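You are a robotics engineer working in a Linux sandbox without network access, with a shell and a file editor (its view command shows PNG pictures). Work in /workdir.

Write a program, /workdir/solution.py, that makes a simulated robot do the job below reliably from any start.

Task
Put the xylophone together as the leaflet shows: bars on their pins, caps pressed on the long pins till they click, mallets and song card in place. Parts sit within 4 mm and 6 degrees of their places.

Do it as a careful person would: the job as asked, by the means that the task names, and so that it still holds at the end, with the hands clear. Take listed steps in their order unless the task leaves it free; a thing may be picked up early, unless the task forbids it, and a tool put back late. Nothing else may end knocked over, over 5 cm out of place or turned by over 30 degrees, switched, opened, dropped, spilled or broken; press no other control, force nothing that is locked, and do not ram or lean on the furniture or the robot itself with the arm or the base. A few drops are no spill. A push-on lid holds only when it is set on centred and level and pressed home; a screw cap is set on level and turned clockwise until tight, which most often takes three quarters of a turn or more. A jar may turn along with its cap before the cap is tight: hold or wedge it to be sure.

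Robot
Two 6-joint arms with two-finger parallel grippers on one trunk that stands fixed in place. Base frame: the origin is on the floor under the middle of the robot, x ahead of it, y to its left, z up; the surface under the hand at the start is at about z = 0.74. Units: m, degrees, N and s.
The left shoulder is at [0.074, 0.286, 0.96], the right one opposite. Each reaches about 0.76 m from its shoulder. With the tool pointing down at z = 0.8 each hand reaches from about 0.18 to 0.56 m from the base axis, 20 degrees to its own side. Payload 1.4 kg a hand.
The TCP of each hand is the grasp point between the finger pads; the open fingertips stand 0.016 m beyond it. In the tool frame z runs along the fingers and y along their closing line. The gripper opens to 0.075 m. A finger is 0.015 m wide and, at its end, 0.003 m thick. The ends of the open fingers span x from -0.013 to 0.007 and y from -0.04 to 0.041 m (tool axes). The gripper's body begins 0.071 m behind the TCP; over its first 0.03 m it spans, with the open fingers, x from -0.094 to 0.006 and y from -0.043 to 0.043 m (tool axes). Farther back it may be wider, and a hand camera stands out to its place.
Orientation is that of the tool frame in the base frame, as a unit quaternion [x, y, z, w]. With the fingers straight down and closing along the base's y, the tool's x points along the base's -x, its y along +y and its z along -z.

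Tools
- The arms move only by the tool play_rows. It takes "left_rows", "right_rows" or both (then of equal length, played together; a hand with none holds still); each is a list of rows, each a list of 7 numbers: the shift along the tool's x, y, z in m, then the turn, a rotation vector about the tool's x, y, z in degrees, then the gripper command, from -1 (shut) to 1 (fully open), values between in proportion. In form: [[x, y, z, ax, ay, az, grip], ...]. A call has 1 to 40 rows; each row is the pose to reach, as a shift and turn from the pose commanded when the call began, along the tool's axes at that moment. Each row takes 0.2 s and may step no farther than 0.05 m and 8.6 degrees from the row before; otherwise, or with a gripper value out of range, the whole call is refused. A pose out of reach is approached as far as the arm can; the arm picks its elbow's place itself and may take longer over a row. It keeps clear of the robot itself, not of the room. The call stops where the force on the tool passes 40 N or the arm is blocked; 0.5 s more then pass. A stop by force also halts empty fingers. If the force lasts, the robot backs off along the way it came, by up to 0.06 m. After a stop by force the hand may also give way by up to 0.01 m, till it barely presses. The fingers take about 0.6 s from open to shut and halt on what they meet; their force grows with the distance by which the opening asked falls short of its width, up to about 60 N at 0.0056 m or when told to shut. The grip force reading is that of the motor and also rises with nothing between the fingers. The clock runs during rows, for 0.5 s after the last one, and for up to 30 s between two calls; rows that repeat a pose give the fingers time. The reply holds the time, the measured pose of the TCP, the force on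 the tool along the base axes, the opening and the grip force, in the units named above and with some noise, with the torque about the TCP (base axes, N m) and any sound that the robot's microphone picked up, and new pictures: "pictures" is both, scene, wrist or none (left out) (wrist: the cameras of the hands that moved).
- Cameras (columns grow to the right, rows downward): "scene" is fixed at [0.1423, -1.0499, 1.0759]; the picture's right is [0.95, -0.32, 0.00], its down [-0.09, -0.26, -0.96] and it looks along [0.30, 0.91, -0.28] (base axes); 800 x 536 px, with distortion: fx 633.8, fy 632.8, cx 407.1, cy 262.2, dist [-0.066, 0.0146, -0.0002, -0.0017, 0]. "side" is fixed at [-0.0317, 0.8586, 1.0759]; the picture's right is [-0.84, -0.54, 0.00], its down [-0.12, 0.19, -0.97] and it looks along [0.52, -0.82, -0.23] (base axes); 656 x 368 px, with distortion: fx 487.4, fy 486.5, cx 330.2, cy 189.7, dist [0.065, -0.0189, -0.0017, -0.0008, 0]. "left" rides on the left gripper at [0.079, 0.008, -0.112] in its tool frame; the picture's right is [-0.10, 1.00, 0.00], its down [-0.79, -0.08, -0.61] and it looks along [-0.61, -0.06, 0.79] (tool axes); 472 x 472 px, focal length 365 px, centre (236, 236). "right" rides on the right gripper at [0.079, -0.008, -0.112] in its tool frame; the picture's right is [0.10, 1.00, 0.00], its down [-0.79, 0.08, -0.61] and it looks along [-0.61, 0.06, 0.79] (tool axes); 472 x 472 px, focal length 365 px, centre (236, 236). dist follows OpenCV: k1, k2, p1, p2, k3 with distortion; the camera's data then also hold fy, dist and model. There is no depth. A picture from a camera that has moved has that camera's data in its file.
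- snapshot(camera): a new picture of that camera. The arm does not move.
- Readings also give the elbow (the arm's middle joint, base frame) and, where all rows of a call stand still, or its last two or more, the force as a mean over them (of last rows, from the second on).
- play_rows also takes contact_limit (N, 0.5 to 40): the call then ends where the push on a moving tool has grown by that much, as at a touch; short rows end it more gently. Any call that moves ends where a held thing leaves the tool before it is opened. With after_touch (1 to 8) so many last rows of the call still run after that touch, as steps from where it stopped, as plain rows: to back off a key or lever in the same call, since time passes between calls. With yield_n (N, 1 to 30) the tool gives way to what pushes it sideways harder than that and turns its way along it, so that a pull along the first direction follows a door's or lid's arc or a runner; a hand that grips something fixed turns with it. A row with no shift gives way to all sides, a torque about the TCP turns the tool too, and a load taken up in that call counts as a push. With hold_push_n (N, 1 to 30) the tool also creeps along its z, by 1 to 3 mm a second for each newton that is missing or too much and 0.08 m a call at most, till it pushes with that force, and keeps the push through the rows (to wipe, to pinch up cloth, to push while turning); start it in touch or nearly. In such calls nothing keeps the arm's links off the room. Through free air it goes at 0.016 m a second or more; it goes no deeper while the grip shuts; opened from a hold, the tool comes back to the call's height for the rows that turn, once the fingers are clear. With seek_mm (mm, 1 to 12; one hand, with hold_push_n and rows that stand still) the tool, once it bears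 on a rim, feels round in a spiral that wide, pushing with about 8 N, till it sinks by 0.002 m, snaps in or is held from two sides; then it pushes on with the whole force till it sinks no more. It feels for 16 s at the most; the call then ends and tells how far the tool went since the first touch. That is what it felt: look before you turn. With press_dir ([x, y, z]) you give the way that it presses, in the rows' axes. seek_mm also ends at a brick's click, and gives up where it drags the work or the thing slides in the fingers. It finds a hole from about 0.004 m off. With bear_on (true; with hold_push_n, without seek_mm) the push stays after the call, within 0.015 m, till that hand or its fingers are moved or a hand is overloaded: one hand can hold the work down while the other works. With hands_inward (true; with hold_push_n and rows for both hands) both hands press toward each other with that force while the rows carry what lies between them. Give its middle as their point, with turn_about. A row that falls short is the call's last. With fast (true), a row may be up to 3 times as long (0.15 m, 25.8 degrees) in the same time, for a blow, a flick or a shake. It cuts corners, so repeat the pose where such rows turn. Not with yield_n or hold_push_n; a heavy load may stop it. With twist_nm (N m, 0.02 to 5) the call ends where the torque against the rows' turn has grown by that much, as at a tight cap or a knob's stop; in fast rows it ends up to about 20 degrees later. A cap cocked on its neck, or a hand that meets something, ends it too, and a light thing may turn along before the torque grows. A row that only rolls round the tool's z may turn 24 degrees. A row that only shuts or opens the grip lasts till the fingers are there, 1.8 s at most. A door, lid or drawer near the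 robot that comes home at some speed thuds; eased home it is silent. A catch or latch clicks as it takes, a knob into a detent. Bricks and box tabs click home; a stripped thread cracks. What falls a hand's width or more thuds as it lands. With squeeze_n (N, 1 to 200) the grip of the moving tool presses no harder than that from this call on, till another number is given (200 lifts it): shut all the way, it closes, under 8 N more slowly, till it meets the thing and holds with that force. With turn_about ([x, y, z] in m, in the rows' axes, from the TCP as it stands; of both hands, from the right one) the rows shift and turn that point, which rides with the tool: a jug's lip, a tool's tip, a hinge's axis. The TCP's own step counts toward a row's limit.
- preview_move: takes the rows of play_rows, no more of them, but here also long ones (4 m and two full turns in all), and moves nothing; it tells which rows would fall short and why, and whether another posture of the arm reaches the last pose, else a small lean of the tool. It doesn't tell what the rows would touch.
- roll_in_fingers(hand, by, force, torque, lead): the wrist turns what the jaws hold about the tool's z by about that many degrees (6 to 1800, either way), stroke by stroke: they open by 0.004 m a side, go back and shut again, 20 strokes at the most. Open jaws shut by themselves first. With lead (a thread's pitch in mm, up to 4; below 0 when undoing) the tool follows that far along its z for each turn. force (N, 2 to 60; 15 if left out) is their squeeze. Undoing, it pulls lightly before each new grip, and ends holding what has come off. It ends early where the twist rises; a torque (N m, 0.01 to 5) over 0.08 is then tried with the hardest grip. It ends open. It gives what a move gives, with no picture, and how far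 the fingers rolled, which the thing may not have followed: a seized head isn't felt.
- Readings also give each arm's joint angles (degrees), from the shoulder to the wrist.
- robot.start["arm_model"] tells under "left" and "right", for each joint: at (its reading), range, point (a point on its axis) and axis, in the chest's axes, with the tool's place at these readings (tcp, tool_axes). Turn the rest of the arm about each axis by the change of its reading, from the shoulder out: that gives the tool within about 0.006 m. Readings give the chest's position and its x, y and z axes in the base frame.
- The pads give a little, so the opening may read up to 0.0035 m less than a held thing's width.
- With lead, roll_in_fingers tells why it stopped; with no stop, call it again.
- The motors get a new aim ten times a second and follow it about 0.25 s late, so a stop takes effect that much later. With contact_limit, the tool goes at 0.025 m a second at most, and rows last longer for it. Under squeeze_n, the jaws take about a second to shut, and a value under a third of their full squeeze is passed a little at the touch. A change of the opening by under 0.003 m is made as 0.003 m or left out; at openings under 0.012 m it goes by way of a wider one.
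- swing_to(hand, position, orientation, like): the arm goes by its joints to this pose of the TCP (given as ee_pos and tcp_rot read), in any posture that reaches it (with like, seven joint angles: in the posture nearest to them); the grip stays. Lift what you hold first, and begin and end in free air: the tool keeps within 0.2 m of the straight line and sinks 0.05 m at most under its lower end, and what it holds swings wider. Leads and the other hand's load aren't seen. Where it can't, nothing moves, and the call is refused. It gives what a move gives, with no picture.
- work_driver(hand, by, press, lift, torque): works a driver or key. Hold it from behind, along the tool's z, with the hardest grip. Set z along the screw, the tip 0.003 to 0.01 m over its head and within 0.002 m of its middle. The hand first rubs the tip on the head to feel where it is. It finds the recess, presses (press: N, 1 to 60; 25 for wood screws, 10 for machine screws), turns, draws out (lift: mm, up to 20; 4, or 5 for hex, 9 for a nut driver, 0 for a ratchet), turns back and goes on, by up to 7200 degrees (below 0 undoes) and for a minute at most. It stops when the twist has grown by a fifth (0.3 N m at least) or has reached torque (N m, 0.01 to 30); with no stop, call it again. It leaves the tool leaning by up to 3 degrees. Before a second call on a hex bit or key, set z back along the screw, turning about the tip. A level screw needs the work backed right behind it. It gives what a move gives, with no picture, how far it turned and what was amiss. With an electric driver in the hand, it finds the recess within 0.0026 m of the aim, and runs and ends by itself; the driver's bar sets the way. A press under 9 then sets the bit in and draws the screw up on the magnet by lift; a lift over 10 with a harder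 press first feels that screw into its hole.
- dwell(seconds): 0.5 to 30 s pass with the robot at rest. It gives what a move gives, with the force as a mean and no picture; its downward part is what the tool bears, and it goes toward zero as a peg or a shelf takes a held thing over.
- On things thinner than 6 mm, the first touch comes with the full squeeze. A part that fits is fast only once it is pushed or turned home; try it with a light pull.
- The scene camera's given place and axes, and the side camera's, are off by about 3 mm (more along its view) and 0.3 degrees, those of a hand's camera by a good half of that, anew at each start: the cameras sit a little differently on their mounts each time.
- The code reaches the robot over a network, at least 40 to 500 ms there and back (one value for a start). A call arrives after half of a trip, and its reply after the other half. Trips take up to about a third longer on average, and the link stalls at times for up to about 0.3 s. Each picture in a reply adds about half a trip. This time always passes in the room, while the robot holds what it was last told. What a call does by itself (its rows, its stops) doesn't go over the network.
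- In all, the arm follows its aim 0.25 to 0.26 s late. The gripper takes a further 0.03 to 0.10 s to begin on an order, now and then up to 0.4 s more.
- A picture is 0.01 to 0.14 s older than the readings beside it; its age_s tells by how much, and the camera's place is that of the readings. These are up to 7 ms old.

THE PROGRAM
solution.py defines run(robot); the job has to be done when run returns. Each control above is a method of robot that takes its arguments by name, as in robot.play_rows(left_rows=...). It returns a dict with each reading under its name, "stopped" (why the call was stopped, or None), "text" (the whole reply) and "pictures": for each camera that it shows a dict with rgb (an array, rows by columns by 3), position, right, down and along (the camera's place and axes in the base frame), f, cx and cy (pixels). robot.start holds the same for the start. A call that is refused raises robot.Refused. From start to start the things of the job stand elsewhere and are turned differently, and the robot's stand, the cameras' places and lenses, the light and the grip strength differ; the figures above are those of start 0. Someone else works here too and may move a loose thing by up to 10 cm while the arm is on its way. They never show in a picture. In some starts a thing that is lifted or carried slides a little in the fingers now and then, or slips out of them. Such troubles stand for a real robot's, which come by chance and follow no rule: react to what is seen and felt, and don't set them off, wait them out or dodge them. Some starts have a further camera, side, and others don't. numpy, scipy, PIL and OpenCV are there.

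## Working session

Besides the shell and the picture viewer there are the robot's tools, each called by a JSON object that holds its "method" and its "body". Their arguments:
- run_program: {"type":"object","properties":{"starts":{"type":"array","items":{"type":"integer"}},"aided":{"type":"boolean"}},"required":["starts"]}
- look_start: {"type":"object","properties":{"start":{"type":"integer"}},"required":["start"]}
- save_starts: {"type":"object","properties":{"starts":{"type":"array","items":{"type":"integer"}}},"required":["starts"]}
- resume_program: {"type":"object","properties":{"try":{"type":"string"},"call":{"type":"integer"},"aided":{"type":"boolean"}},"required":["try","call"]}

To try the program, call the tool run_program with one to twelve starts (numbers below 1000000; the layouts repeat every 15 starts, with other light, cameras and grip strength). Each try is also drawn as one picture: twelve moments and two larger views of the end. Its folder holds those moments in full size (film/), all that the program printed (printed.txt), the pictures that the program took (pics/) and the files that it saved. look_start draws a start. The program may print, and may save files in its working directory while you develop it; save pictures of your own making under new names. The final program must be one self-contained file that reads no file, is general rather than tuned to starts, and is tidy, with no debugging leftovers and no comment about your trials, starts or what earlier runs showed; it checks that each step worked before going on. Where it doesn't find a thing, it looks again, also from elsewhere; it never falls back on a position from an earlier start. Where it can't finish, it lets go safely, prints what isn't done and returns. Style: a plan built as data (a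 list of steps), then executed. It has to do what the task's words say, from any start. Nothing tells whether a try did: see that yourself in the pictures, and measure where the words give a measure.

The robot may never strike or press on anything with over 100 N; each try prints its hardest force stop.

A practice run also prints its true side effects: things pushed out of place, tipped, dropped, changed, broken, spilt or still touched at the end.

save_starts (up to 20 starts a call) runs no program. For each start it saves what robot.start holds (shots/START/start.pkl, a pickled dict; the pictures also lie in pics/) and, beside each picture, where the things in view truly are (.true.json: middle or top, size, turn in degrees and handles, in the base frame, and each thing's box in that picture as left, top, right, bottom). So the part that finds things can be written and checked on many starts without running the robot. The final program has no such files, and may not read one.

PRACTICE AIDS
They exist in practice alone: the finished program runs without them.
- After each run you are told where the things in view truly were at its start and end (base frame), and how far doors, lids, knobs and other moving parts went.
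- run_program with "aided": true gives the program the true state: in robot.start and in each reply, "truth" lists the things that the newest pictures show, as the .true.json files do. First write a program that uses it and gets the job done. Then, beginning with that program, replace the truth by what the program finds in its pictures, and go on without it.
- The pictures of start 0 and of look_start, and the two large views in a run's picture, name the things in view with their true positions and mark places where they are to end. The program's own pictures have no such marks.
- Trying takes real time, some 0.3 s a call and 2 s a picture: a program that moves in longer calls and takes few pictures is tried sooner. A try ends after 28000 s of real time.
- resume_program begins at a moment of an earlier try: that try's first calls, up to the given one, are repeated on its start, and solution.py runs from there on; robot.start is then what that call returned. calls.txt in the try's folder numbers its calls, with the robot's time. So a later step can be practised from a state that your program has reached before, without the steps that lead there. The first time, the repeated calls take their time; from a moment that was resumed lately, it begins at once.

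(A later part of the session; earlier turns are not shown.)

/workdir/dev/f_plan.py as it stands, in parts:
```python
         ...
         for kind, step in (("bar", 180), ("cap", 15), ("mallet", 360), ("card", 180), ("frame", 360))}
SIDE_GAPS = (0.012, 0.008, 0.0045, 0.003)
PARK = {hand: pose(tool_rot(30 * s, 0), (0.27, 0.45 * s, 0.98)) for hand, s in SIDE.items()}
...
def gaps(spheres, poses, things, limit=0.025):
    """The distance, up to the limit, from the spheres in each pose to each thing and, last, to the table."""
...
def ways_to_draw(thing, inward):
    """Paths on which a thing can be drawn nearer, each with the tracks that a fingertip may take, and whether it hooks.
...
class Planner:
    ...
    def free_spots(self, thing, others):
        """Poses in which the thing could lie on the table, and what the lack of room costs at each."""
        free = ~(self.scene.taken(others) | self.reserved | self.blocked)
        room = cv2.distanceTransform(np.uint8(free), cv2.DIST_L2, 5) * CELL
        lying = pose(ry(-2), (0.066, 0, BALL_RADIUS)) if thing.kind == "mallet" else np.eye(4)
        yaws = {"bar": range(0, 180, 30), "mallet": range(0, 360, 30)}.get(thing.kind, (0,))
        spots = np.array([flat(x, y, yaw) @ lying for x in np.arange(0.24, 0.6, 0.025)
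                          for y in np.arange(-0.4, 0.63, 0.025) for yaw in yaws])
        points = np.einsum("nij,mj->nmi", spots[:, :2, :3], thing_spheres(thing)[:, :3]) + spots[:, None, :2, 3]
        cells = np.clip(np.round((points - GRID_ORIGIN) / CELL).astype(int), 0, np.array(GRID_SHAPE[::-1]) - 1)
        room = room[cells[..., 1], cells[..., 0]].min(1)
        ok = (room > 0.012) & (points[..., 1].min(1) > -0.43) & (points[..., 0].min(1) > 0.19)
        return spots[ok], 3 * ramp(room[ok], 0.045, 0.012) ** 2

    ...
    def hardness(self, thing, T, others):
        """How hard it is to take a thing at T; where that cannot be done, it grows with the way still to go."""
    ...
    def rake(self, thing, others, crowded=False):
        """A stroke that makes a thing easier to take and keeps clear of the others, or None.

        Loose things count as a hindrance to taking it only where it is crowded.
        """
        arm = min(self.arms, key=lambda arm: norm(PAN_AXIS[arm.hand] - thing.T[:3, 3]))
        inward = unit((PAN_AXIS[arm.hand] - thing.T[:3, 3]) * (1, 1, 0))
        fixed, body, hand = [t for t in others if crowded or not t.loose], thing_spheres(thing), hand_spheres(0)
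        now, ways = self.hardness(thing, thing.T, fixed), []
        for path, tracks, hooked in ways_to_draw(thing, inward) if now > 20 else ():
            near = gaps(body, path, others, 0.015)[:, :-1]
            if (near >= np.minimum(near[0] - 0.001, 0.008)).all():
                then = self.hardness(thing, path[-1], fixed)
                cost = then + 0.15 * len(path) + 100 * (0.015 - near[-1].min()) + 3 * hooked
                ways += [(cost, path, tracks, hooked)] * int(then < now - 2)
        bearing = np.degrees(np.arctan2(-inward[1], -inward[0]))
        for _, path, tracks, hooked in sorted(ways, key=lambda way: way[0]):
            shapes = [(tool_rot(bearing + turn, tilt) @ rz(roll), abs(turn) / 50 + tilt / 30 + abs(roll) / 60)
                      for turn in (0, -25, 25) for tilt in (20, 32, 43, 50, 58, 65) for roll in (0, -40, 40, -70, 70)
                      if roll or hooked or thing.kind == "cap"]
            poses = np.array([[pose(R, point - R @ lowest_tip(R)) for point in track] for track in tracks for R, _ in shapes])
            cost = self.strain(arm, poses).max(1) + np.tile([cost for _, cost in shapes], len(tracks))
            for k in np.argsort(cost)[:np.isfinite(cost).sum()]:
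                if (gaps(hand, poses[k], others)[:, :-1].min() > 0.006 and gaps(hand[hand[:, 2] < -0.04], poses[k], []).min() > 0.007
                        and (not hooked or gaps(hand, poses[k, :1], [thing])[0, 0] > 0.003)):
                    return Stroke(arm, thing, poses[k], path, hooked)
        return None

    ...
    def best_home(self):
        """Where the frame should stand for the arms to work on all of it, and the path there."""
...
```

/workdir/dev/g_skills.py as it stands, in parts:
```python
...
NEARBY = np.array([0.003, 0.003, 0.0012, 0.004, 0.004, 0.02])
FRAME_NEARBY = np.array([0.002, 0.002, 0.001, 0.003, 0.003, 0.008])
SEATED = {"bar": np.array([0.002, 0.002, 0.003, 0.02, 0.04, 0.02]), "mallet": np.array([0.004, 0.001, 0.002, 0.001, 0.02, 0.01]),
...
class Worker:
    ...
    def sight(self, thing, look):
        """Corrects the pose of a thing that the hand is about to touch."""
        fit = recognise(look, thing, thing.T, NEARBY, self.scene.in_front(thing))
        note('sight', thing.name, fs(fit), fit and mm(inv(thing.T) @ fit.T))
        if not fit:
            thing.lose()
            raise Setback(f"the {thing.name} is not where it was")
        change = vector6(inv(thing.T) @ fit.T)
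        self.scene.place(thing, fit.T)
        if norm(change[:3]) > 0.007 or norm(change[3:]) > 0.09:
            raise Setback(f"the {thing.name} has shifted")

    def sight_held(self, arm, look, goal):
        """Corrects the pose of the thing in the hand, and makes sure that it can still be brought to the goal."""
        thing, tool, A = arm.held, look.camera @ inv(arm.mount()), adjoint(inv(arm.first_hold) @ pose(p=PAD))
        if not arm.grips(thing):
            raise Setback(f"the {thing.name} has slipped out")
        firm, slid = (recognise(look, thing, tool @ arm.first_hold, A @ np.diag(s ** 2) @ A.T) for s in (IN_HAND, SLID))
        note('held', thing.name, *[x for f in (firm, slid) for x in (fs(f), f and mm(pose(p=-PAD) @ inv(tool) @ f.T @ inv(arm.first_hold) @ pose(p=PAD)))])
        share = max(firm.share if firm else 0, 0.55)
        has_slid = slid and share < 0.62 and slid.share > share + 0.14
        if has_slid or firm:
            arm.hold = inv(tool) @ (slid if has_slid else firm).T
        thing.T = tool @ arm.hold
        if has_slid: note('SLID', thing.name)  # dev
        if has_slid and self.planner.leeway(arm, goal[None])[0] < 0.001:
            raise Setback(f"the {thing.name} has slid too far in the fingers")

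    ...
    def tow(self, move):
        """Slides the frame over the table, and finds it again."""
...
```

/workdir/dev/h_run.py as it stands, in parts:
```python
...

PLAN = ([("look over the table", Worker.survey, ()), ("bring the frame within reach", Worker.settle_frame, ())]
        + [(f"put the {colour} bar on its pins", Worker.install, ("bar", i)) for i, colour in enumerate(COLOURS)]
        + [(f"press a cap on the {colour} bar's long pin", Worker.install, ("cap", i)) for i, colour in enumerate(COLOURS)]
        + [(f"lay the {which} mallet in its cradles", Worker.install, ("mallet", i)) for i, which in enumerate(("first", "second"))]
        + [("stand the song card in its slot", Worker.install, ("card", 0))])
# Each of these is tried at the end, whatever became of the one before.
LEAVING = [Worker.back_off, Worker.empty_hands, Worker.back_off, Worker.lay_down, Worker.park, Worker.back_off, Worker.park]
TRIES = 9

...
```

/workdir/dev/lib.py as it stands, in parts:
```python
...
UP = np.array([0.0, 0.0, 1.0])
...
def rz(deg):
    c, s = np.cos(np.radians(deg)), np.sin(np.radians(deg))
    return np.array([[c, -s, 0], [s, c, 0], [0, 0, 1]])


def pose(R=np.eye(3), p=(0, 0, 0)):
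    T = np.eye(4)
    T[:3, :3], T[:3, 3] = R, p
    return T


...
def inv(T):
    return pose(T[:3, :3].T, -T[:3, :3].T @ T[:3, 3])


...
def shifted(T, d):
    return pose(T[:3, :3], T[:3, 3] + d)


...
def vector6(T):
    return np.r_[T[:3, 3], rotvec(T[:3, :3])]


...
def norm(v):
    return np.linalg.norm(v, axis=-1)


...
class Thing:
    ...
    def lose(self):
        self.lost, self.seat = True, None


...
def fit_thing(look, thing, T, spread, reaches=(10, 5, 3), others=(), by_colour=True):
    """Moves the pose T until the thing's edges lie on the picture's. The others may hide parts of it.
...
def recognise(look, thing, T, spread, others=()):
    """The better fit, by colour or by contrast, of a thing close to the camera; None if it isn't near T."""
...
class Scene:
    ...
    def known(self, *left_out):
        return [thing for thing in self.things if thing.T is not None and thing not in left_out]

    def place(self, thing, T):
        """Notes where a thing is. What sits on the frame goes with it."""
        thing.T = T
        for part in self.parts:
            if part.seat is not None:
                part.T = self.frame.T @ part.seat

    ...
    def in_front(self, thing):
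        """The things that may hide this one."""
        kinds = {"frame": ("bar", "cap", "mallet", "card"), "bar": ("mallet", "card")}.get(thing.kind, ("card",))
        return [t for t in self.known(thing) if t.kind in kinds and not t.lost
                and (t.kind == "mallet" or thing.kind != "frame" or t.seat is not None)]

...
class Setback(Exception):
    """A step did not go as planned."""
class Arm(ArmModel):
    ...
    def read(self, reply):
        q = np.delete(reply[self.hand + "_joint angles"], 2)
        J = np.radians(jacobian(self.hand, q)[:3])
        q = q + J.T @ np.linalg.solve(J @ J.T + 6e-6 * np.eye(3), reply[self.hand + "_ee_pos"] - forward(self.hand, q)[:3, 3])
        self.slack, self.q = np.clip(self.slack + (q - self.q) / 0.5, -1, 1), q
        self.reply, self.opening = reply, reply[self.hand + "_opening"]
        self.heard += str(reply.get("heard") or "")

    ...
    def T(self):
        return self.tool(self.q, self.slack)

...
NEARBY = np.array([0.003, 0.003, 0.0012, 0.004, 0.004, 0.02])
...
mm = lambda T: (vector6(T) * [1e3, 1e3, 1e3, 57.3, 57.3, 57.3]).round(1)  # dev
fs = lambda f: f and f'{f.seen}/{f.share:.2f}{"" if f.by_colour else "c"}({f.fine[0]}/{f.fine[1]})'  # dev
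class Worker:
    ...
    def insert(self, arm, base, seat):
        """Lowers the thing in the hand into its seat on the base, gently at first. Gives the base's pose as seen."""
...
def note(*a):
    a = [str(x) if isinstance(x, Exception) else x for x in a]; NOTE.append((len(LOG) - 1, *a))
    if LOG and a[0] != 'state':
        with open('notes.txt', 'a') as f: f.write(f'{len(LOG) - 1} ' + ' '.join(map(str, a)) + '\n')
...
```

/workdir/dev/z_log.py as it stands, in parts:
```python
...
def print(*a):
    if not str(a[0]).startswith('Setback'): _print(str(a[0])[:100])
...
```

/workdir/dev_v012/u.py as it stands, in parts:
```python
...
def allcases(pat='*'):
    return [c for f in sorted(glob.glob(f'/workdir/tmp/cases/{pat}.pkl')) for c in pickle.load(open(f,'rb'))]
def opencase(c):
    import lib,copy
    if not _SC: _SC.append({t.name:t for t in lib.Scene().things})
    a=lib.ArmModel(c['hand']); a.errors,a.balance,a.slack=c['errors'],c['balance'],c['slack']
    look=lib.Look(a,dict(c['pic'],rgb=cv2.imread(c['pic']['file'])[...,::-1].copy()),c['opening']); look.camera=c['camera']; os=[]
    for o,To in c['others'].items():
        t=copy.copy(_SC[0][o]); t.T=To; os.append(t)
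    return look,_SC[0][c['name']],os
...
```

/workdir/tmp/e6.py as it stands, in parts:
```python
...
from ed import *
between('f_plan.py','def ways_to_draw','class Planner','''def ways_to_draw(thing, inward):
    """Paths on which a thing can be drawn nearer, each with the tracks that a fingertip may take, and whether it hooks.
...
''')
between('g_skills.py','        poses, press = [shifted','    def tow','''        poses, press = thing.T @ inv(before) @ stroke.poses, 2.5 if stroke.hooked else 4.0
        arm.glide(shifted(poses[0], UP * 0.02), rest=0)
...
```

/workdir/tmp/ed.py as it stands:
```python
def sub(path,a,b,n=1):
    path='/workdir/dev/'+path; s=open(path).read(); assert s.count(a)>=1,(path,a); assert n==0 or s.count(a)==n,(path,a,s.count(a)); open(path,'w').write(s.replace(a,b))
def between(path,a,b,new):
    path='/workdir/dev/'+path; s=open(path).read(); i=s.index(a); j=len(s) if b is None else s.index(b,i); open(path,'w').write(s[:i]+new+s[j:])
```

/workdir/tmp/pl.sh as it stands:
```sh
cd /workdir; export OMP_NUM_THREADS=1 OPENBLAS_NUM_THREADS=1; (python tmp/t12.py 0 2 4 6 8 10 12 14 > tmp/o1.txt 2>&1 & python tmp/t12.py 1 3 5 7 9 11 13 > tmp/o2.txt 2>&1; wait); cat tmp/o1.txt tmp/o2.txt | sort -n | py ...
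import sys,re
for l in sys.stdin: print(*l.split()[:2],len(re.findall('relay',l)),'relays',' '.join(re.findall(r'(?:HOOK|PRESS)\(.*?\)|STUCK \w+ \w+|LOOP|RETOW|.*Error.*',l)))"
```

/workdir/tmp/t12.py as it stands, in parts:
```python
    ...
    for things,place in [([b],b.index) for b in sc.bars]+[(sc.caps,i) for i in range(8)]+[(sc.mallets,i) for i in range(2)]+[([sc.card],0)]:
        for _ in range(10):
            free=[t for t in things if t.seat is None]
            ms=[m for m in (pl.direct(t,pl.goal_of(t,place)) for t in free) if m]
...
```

View /workdir/tmp/a.png

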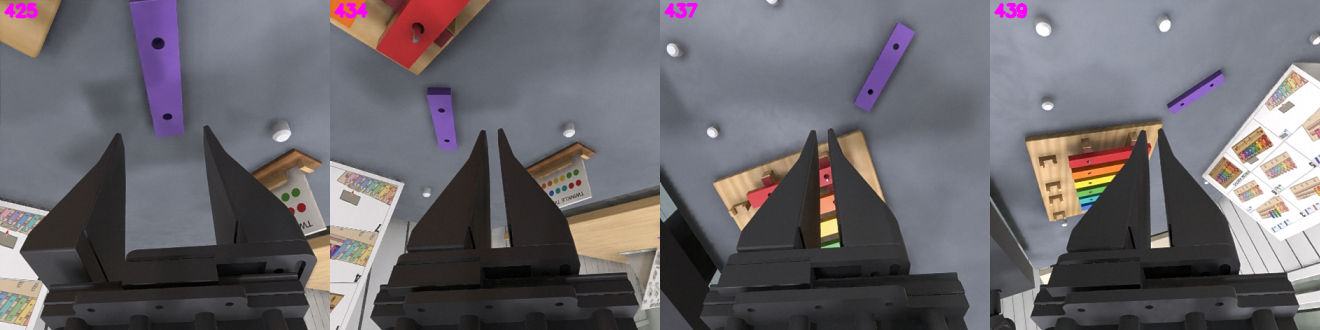

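```bash
cd /workdir; for f in runs/01[24]_*/notes.txt; do awk -v r=$f '/GRASP/{n++; g=$3" "$4} /held thing left|slipped out|fingers missed|not where it was/ && /SETBACK/{k=substr($0,length($0)-24); if(!s[g k]++) print substr(r,15,2), n, g, k}' $f; done; sed -n '/^class Look/,/def sample/p' dev/c_vision.py; sed -n '/^def make_cap/,/^def make_card/p' dev/b_things.py;  sed -n '/^class Outline/,/^def make_frame/p' dev/b_things.py
```

```text
46 6 mallet 1 let 1 is not where it was
46 22 mallet 2 frame is not where it was
47 17 cap 3 cap 3 is not where it was
49 5 yellow bar w bar is not where it was
50 1 cap 7 cap 7 is not where it was
51 19 cap 4 frame is not where it was
51 20 cap 2 frame is not where it was
51 25 cap 4 cap 4 is not where it was
53 5 mallet 2 let 2 is not where it was
53 8 orange bar e is now the measured one
53 15 purple bar ers missed the purple bar
54 13 blue bar e bar is not where it was
54 31 song card frame is not where it was
54 32 song card  card is not where it was
55 4 red bar e is now the measured one
55 6 red bar d bar is not where it was
55 25 mallet 1 let 1 is not where it was
55 28 mallet 2 frame is not where it was
57 9 orange bar e bar is not where it was
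59 14 purple bar ers missed the purple bar
59 24 cap 3 cap 8 is not where it was
62 7 orange bar e is now the measured one
63 8 blue bar e bar is not where it was
67 4 red bar d bar is not where it was
68 5 mallet 2 let 2 is not where it was
class Look:
    """One picture of a hand camera, with the joint angles that it was taken at."""

    def __init__(self, arm, picture, opening):
        self.arm, self.raw = arm, np.asarray(picture["rgb"])
        self.f, self.centre = picture["f"], np.array([picture["cx"], picture["cy"]]) - 0.3
        self.size = np.array(self.raw.shape[1::-1])
        axes = Rot.from_matrix(np.array([picture[k] for k in ("right", "down", "along")]).T).as_matrix()
        self.q = inverse(arm.hand, pose(axes, picture["position"]) @ inv(MOUNT[arm.hand]))
        self.slack = arm.slack
        self.gripper = np.zeros(self.raw.shape[:2], np.uint8)
        for hull in finger_hulls(opening):
            self.paint(self.gripper, apply(inv(MOUNT[arm.hand]), hull))
        self.gripper[int(self.centre[1] + 0.42 * self.f):] = 1
        self.gripper = cv2.dilate(self.gripper, np.ones((13, 13), np.uint8))
        self.camera = arm.camera(self.q, self.slack)

    @property
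    def rgb(self):
        return self.raw * self.arm.balance

    def pixels(self, X):
        return X[..., :2] / np.maximum(X[..., 2:], 0.01) * self.f + self.centre

    def project(self, points):
        return self.pixels(apply(inv(self.camera), points))

    def on_plane(self, uv, z):
        rays = np.c_[(np.asarray(uv, float) - self.centre) / self.f, np.ones(len(uv))] @ self.camera[:3, :3].T
        return self.camera[:3, 3] + rays * (z - self.camera[2, 3]) / np.minimum(rays[:, 2:], -0.02)

    def paint(self, mask, X):
        if X[:, 2].max() > 0.02:
            cv2.fillConvexPoly(mask, cv2.convexHull(np.round(self.pixels(X)).astype(np.int32)), 1)

    def covered(self, things):
        """The pixels that the gripper or these things hide."""
        if not things:
            return self.gripper
        mask = np.zeros_like(self.gripper)
        for thing in things:
            for box in thing.boxes:
                self.paint(mask, apply(inv(self.camera) @ thing.T, box.corners))
        return cv2.dilate(mask, np.ones((7, 7), np.uint8)) | self.gripper

    def clear(self, uv, mask, border=4):
        ok = (uv.min(-1) > border) & ((self.size - uv).min(-1) > border + 1)
        ok[ok] = mask[np.round(uv[ok][:, 1]).astype(int), np.round(uv[ok][:, 0]).astype(int)] == 0
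        return ok

    def table_pixels(self):
        uv = np.stack(np.meshgrid(*[np.arange(8, n - 8, 8) for n in self.size]), -1).reshape(-1, 2)
        where, rgb = self.on_plane(uv, TABLE), self.raw[uv[:, 1], uv[:, 0]] + 1.0
        return rgb[self.clear(uv, self.gripper) & (np.abs(where[:, :2] - (0.44, 0.1)) < (0.24, 0.55)).all(1)
                   & (np.ptp(rgb, axis=1) < 0.25 * rgb.max(1))]

    def table_level(self):
        rgb = self.table_pixels()
        return np.median(rgb) if len(rgb) > 20 else 140.0

    def sample(self, uv):
def make_cap(i):
    box = Box((0, 0, CAP_HEIGHT / 2), (CAP_RADIUS, CAP_RADIUS, CAP_HEIGHT / 2))
    profile = [(0, 0), (CAP_RADIUS, 0), (CAP_RADIUS, CAP_SHOULDER), (CAP_CROWN, CAP_HEIGHT), (0, CAP_HEIGHT)]
    sides = [(CAP_RADIUS, z) for z in np.linspace(0.002, CAP_SHOULDER - 0.001, 4)]
    bright = round_edges([(0, CAP_SHOULDER - 0.001), (CAP_RADIUS, CAP_SHOULDER), (0, CAP_SHOULDER + 0.001)])
    return Thing(f"cap {i + 1}", "cap", [box], [Outline("white", bright)], (),
                 [Outline(None, round_edges(profile, count=36, sides=sides)), Outline(None, round_edges(profile[1:], count=24), True)], i)


def make_mallet(i):
    boxes = [Box((0, 0, 0), [BALL_RADIUS] * 3),
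             Box((HANDLE_END / 2, 0, 0), (-HANDLE_END / 2, HANDLE_RADIUS, HANDLE_RADIUS))]
    outlines, edges = ([BallOutline("red", BALL_RADIUS), RodOutline(handle, HANDLE_RADIUS, -0.022, HANDLE_END)]
                       for handle in ("wood", None))
    return Thing(f"mallet {i + 1}", "mallet", boxes, outlines, (), edges, i)


def make_card():
class Outline:
    """Called with an eye, it gives the points that show as edges, their run and their outward way.

    With creases these include the edges between two faces that the eye sees.
    """

    def __init__(self, material, rows, creases=False):
        self.material, self.rows, self.creases = material, np.array(rows).transpose(1, 0, 2), creases

    def __call__(self, eye):
        point, run, b, c = self.rows
        low, high = np.sort([(unit(eye - point) * normal).sum(1) for normal in (b, c)], 0)
        on = (low < 0) & (high > 0) | self.creases & (low > 0.12)
        return point[on], run[on], (b + c)[on]


class BallOutline:
    def __init__(self, material, radius):
        self.material, self.radius = material, radius

    def __call__(self, eye):
        a = unit(np.cross(eye, (0.6, 0.8, 0.01)))
        b = np.cross(unit(eye), a)
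        turn = np.linspace(0, 2 * np.pi, 24, endpoint=False)[:, None]
        out = np.cos(turn) * a + np.sin(turn) * b
        return self.radius * out, np.cross(unit(eye), out), out


class RodOutline:
    """Both sides and the far end of a rod along x."""

    def __init__(self, material, radius, start, end):
        self.material, self.radius, self.end = material, radius, end
        self.axis = np.outer(np.linspace(start, end + 0.004, 28), (1, 0, 0))

    def __call__(self, eye):
        x = np.array([1.0, 0, 0])
        side = unit(np.cross(eye, x))
        rim = np.cross(x, side) * np.sign(eye[0] - self.end) * self.radius + self.end * x
        n = len(self.axis)
        return (np.r_[self.axis + self.radius * side, self.axis - self.radius * side,
                      rim + np.outer((-0.001, 0, 0.001), side)],
                np.array([x] * 2 * n + [side] * 3), np.array([side] * n + [-side] * n + [-x] * 3))


def ring(radius, z, n=24):
    turn = np.linspace(0, 2 * np.pi, n, endpoint=False)
    return np.c_[radius * np.cos(turn), radius * np.sin(turn), np.full(n, z)]


class Thing:
    """Something on the table, at the pose T, which boxes bound. seat is its pose on the frame once it is there.

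    A camera finds it by its outlines, which go by colour, and from near by its details, which go by contrast.
    Where colour fails, its edges go by contrast alone. While it is lost, T is where it last was.
    """

    def __init__(self, name, kind, boxes, outlines=(), details=(), edges=(), index=0):
        self.name, self.kind, self.index, self.boxes = name, kind, index, boxes
        self.outlines, self.details, self.edges = list(outlines), list(details), list(edges)
        self.T, self.seat, self.lost = None, None, True

    @property
    def loose(self):
        return self.kind in ("bar", "cap", "mallet") and self.seat is None

    def lose(self):
        self.lost, self.seat = True, None


def make_bar(i):
    box = Box((0, 0, BAR_HEIGHT / 2), (bar_length(i) / 2, BAR_WIDTH / 2, BAR_HEIGHT / 2))
    holes = [row for x in (-0.28, 0.28) for row in round_edges(
        [(0.01, BAR_HEIGHT), (HOLE_RADIUS, BAR_HEIGHT), (HOLE_RADIUS, 0)], (x * bar_length(i), 0, 0), 20)]
    return Thing(COLOURS[i] + " bar", "bar", [box], [Outline(COLOURS[i], box_edges(box))],
                 [Outline(None, holes, True)], [Outline(None, box_edges(box))], i)


def make_cap(i):
    box = Box((0, 0, CAP_HEIGHT / 2), (CAP_RADIUS, CAP_RADIUS, CAP_HEIGHT / 2))
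    profile = [(0, 0), (CAP_RADIUS, 0), (CAP_RADIUS, CAP_SHOULDER), (CAP_CROWN, CAP_HEIGHT), (0, CAP_HEIGHT)]
    sides = [(CAP_RADIUS, z) for z in np.linspace(0.002, CAP_SHOULDER - 0.001, 4)]
    bright = round_edges([(0, CAP_SHOULDER - 0.001), (CAP_RADIUS, CAP_SHOULDER), (0, CAP_SHOULDER + 0.001)])
    return Thing(f"cap {i + 1}", "cap", [box], [Outline("white", bright)], (),
                 [Outline(None, round_edges(profile, count=36, sides=sides)), Outline(None, round_edges(profile[1:], count=24), True)], i)


def make_mallet(i):
    boxes = [Box((0, 0, 0), [BALL_RADIUS] * 3),
             Box((HANDLE_END / 2, 0, 0), (-HANDLE_END / 2, HANDLE_RADIUS, HANDLE_RADIUS))]
    outlines, edges = ([BallOutline("red", BALL_RADIUS), RodOutline(handle, HANDLE_RADIUS, -0.022, HANDLE_END)]
                       for handle in ("wood", None))
    return Thing(f"mallet {i + 1}", "mallet", boxes, outlines, (), edges, i)


def make_card():
    box = Box((0, 0, CARD_HALF[2]), CARD_HALF)
    ends = [row for row in box_edges(box, 0.0008) if abs(row[1][1]) > 0.5]
    return Thing("song card", "card", [box], [Outline("white", box_edges(box))], [Outline(None, ends, True)],
                 [Outline(None, box_edges(box))])


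def slot_boxes(x, y, z):
    return [Box((x, y + s * 0.0057, z + 0.0068), (0.035, 0.0032, 0.0068)) for s in (-1, 1)] + \
           [Box((x + s * 0.0554, y, z + 0.0046), (0.0028, 0.0087, 0.0046)) for s in (-1, 1)]


def make_frame():
```

```bash
cd /workdir; cat > tmp/w2.py <<'E'
# capture range of the wide search: displace the prior of recorded sight cases
import sys; sys.path.insert(0,'/workdir/dev')
from u import *; import lib; from lib import *
rng=np.random.default_rng(0); cs=[c for c in allcases('014*') if c['what']=='sight' and c['name']!='frame'][int(sys.argv[1])::3]
AROUND=np.array([0.012,0.012,0.0012,0.004,0.004,0.05])
res={}
for c in cs:
    look,t,os=opencase(c); ref=recognise(look,t,c['T'],NEARBY,os)
    if not ref: continue
    a=rng.uniform(0,6.3); d=rng.uniform(.008,.018); T=shifted(ref.T,d*np.array([np.cos(a),np.sin(a),0]))@pose(rz(rng.normal()*1.5))
    f=recognise(look,t,T,NEARBY,os); how='near'
    if not f:
        how='wide'; r=fit_thing(look,t,T,AROUND,(60,30,12),os); f=r and recognise(look,t,r.T,NEARBY,os)
    e=f and norm((f.T-ref.T)[:3,3])
    k=(t.kind,how,'none' if not f else 'ok' if e<.0025 else 'off' if e<.006 else 'BAD'); res[k]=res.get(k,0)+1
print(sorted(res.items()))
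E
export OMP_NUM_THREADS=1 OPENBLAS_NUM_THREADS=1; python tmp/w2.py 0 & python tmp/w2.py 1; wait
```

```text
[(('bar', 'near', 'BAD'), 4), (('bar', 'near', 'off'), 1), (('bar', 'near', 'ok'), 28), (('bar', 'wide', 'ok'), 6), (('cap', 'near', 'ok'), 20), (('cap', 'wide', 'none'), 1), (('cap', 'wide', 'ok'), 17), (('card', 'near', 'off'), 1), (('card', 'near', 'ok'), 1), (('mallet', 'near', 'BAD'), 5), (('mallet', 'near', 'off'), 5), (('mallet', 'near', 'ok'), 3), (('mallet', 'wide', 'ok'), 6)]
[(('bar', 'near', 'BAD'), 8), (('bar', 'near', 'off'), 1), (('bar', 'near', 'ok'), 28), (('bar', 'wide', 'ok'), 8), (('cap', 'near', 'ok'), 20), (('cap', 'wide', 'none'), 4), (('cap', 'wide', 'ok'), 14), (('card', 'near', 'off'), 2), (('card', 'near', 'ok'), 4), (('mallet', 'near', 'BAD'), 3), (('mallet', 'near', 'ok'), 2), (('mallet', 'wide', 'none'), 1), (('mallet', 'wide', 'ok'), 3)]
```

```bash
cd /workdir; cat > tmp/w2.py <<'E'
# capture range of the wide search: displace the prior of recorded sight cases
import sys; sys.path.insert(0,'/workdir/dev')
from u import *; import lib; from lib import *
rng=np.random.default_rng(0); cs=[c for c in allcases('014*') if c['what']=='sight' and c['name']!='frame'][int(sys.argv[1])::2]
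AROUND=np.array([0.012,0.012,0.0012,0.004,0.004,0.05])
def spot(look,t,T,os):
    rough=fit_thing(look,t,T,AROUND,(60,30,12),os)
    fits=[recognise(look,t,S,NEARBY,os) for S in [T]+([rough.T] if rough else [])]
    return fits
res={}; out=[]
for c in cs:
    look,t,os=opencase(c); F0=spot(look,t,c['T'],os); ok=[f for f in F0 if f]
    if not ok: continue
    ref=max(ok,key=lambda f:f.share)
    if len(ok)==2 and norm((ok[0].T-ok[1].T)[:3,3])>.002 or len(ok)==1: print(c['run'][-2:],c['call'],t.name,[(fs(f),f and mm(inv(c['T'])@f.T)[:3]) for f in F0])
    a=rng.uniform(0,6.3); d=rng.uniform(.008,.018); T=shifted(ref.T,d*np.array([np.cos(a),np.sin(a),0]))@pose(rz(rng.normal()*1.5))
    F=spot(look,t,T,os); f=max(filter(None,F),key=lambda f:f.share,default=None)
    e=f and norm((f.T-ref.T)[:3,3])
    k=(t.kind,'none' if not f else 'ok' if e<.0025 else 'off' if e<.006 else 'BAD'); res[k]=res.get(k,0)+1
print(sorted(res.items()))
E
export OMP_NUM_THREADS=1 OPENBLAS_NUM_THREADS=1; python tmp/w2.py 0 > tmp/o1.txt & python tmp/w2.py 1 > tmp/o2.txt; wait; cat tmp/o1.txt tmp/o2.txt | sed 's/array//g' | cut -c1-250
```

```text
57 244 orange bar [(None, None), ('86/1.00(19/19)', ([-25.7, -19.2,   0.8]))]
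57 737 mallet 1 [('59/1.00c(59/59)', ([ 1.6, -0.9, -0.1])), ('62/1.00(0/0)', ([-0.6, -1. , -1.6]))]
58 259 mallet 1 [('68/0.92(0/0)', ([8.4, 3.6, 2. ])), ('69/0.92(0/0)', ([10.8,  3.7,  0.5]))]
64 261 mallet 2 [('52/0.91(0/0)', ([7.7, 2.4, 1.6])), ('52/0.91(0/0)', ([9.7, 2.5, 0.3]))]
65 707 mallet 1 [('47/0.80c(47/59)', ([-2.1,  0.9,  0.6])), (None, None)]
68 170 mallet 2 [(None, None), ('73/0.96c(49/52)', ([-1.8, 12.2,  3. ]))]
68 190 mallet 2 [(None, None), ('76/0.92(0/0)', ([-2.1, 11.8,  2.5]))]
68 260 mallet 2 [(None, None), ('73/0.95c(51/53)', ([-0.8, 11.4,  3. ]))]
68 330 mallet 2 [(None, None), ('74/0.89(0/0)', ([-1.6, 11.5,  2.3]))]
68 350 mallet 2 [(None, None), ('71/0.93c(48/52)', ([-2.1, 11.5,  2.7]))]
[(('bar', 'ok'), 65), (('cap', 'none'), 2), (('cap', 'off'), 1), (('cap', 'ok'), 54), (('card', 'off'), 1), (('card', 'ok'), 5), (('mallet', 'ok'), 25)]
59 730 cap 8 [(None, None), ('53/0.65c(53/81)', ([-1.9,  1.1,  4.1]))]
63 276 blue bar [(None, None), ('73/0.54(8/40)', ([-17. , -33.8,  -2.4]))]
64 340 purple bar [('102/0.86c(102/118)', ([0.3, 0. , 0.8])), ('50/0.51(0/33)', ([-19.5,  -0. ,   0.6]))]
67 397 mallet 1 [('67/0.96(0/0)', ([ 0.6, -0.2,  0.1])), ('70/1.00(0/0)', ([ 0. , -0.3, -1.9]))]
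68 180 mallet 2 [(None, None), ('72/0.95c(50/52)', ([-1.1, 11.3,  3.1]))]
68 250 mallet 2 [(None, None), ('76/0.92(0/0)', ([-2.4, 11.8,  2.3]))]
68 270 mallet 2 [(None, None), ('73/0.94c(52/54)', ([-0.1, 11.8,  2.9]))]
68 340 mallet 2 [(None, None), ('73/0.95c(50/53)', ([-1.2, 11.6,  3.2]))]
[(('bar', 'BAD'), 1), (('bar', 'ok'), 62), (('cap', 'none'), 6), (('cap', 'off'), 1), (('cap', 'ok'), 53), (('card', 'ok'), 5), (('mallet', 'ok'), 23)]
```

```bash
cd /workdir; cat > tmp/q.py <<'E'
import sys; sys.path.insert(0,'/workdir/tmp')
from ed import *
between('g_skills.py','''        fit = recognise(look, thing, thing.T, NEARBY, self.scene.in_front(thing))
''','''    def sight_held(''','''        others = self.scene.in_front(thing)
        rough = fit_thing(look, thing, thing.T, AROUND, (60, 30, 12), others)
        near, far = recognise(look, thing, thing.T, NEARBY, others), rough and recognise(look, thing, rough.T, NEARBY, others)
        fit = far if far and (not near or far.share > near.share + 0.05) else near
        note('sight', thing.name, fs(fit), fit and mm(inv(thing.T) @ fit.T), 'FAR' * (fit is far))
        if not fit or norm((fit.T - thing.T)[:3, 3]) > 0.02:
            thing.lose()
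            raise Setback(f"the {thing.name} is not where it was")
        if norm((fit.T - thing.T)[:2, 3]) > 0.007 or norm(vector6(inv(thing.T) @ fit.T)[3:]) > 0.09:
            self.scene.place(thing, shifted(fit.T, UP * (thing.T - fit.T)[2, 3]))
            self.move = None
            raise Setback(f"the {thing.name} lies a little aside")
        self.scene.place(thing, fit.T)

''')
sub('g_skills.py','''FRAME_NEARBY =''','''AROUND = np.array([0.012, 0.012, 0.0012, 0.004, 0.004, 0.05])
FRAME_NEARBY =''')
sub('f_plan.py','''        now, ways = self.hardness(thing, thing.T, fixed), []
        for path, tracks, hooked in ways_to_draw(thing, inward) if now > 20 else ():
            near = gaps(body, path, others, 0.015)[:, :-1]
            if (near >= np.minimum(near[0] - 0.001, 0.008)).all():
''','''        now, ways = self.hardness(thing, thing.T, fixed), []
        span = [*TABLE_SPAN, *(t.T[1, 3] for t in self.scene.known())]
        for path, tracks, hooked in ways_to_draw(thing, inward) if now > 20 else ():
            near = gaps(body, path, others, 0.015)[:, :-1]
            if (near >= np.minimum(near[0] - 0.001, 0.008)).all() and min(span) <= path[-1, 1, 3] <= max(span):
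''')
sub('f_plan.py','''SIDE_GAPS =''','''# How far the table reaches to the right and to the left at least.
TABLE_SPAN = (-0.4, 0.63)
SIDE_GAPS =''')
sub('f_plan.py','np.arange(-0.4, 0.63, 0.025)','np.arange(*TABLE_SPAN, 0.025)')
sub('h_run.py','''        + [(f"lay the {which} mallet in its cradles", Worker.install, ("mallet", i)) for i, which in enumerate(("first", "second"))]
        + [("stand the song card in its slot", Worker.install, ("card", 0))])
''','''        + [("bring the cradles and the slot within reach", Worker.settle_frame, ())]
        + [(f"lay the {which} mallet in its cradles", Worker.install, ("mallet", i)) for i, which in enumerate(MALLETS)]
        + [("stand the song card in its slot", Worker.install, ("card", 0))]
        + [(f"see that the {which} mallet still lies right", Worker.install, ("mallet", i)) for i, which in enumerate(MALLETS)])
''')
sub('h_run.py','''PLAN = (''','''MALLETS = ("first", "second")
PLAN = (''')
sub('h_run.py','TRIES = 9','TRIES = 12')
s=open('/workdir/tmp/t12.py').read()
s=s.replace("""        for _ in range(10):
            free=""","""        if things is sc.mallets and place==0:
            path=pl.best_home()
            if len(path)>1:
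                m=pl.tow(path[-1]); log.append(f'RETOW(early)'); sc.place(sc.frame,path[-1])
        for _ in range(10):
            free=""")
open('/workdir/tmp/t12.py','w').write(s)
E
python tmp/q.py; sed -i 's/|RETOW|/|RETOW\\S*|/' tmp/pl.sh; cd dev; ./build.sh z_log.py; cd ..; sh tmp/pl.sh | cut -c1-220
```

```text
0 [16s] 6 relays 
1 [12s] 3 relays PRESS(cap 2 [ 0.74 -0.39] 0 n13 tilt58 r)
2 [18s] 5 relays HOOK(red bar [0.7  0.48] 107 n6 tilt50 l)
3 [13s] 5 relays PRESS(purple bar [0.67 0.54] 125 n9 tilt50 l) PRESS(purple bar [0.68 0.46] 125 n13 tilt43 l)
4 [15s] 3 relays RETOW(early)
5 [25s] 4 relays HOOK(blue bar [ 0.65 -0.24] 87 n4 tilt43 r)
6 [17s] 5 relays HOOK(blue bar [ 0.66 -0.19] 115 n4 tilt43 r)
7 [19s] 6 relays PRESS(teal bar [0.64 0.64] 164 n13 tilt43 l)
8 [14s] 6 relays 
9 [21s] 7 relays PRESS(teal bar [0.75 0.58] 104 n9 tilt65 l) PRESS(teal bar [0.7  0.52] 104 n13 tilt50 l) PRESS(teal bar [0.58 0.48] 104 n13 tilt20 l) PRESS(cap 8 [ 0.76 -0.08] -0 n13 tilt65 r)
10 [14s] 4 relays PRESS(red bar [0.65 0.65] 165 n13 tilt50 l)
11 [22s] 5 relays PRESS(yellow bar [0.59 0.2 ] 85 n4 tilt20 l) PRESS(orange bar [ 0.74 -0.34] 104 n13 tilt50 r)
12 [18s] 6 relays HOOK(mallet 1 [ 0.65 -0.25] -91 n5 tilt43 r)
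13 [18s] 5 relays 
14 [14s] 6 relays PRESS(cap 8 [ 0.76 -0.16] -0 n13 tilt65 r)
```

```bash
cd /workdir; export OMP_NUM_THREADS=1 OPENBLAS_NUM_THREADS=1; timeout 500 python tmp/fake.py 4 0.01 2>&1 | tail -22 | cut -c1-150
```

```text
Setback: the left arm was stopped: slipped.
Setback: the frame is not where it was.
Setback: the cap 3 does not click.
Setback: the left arm was stopped: slipped.
The xylophone is put together.
4 581 24
```

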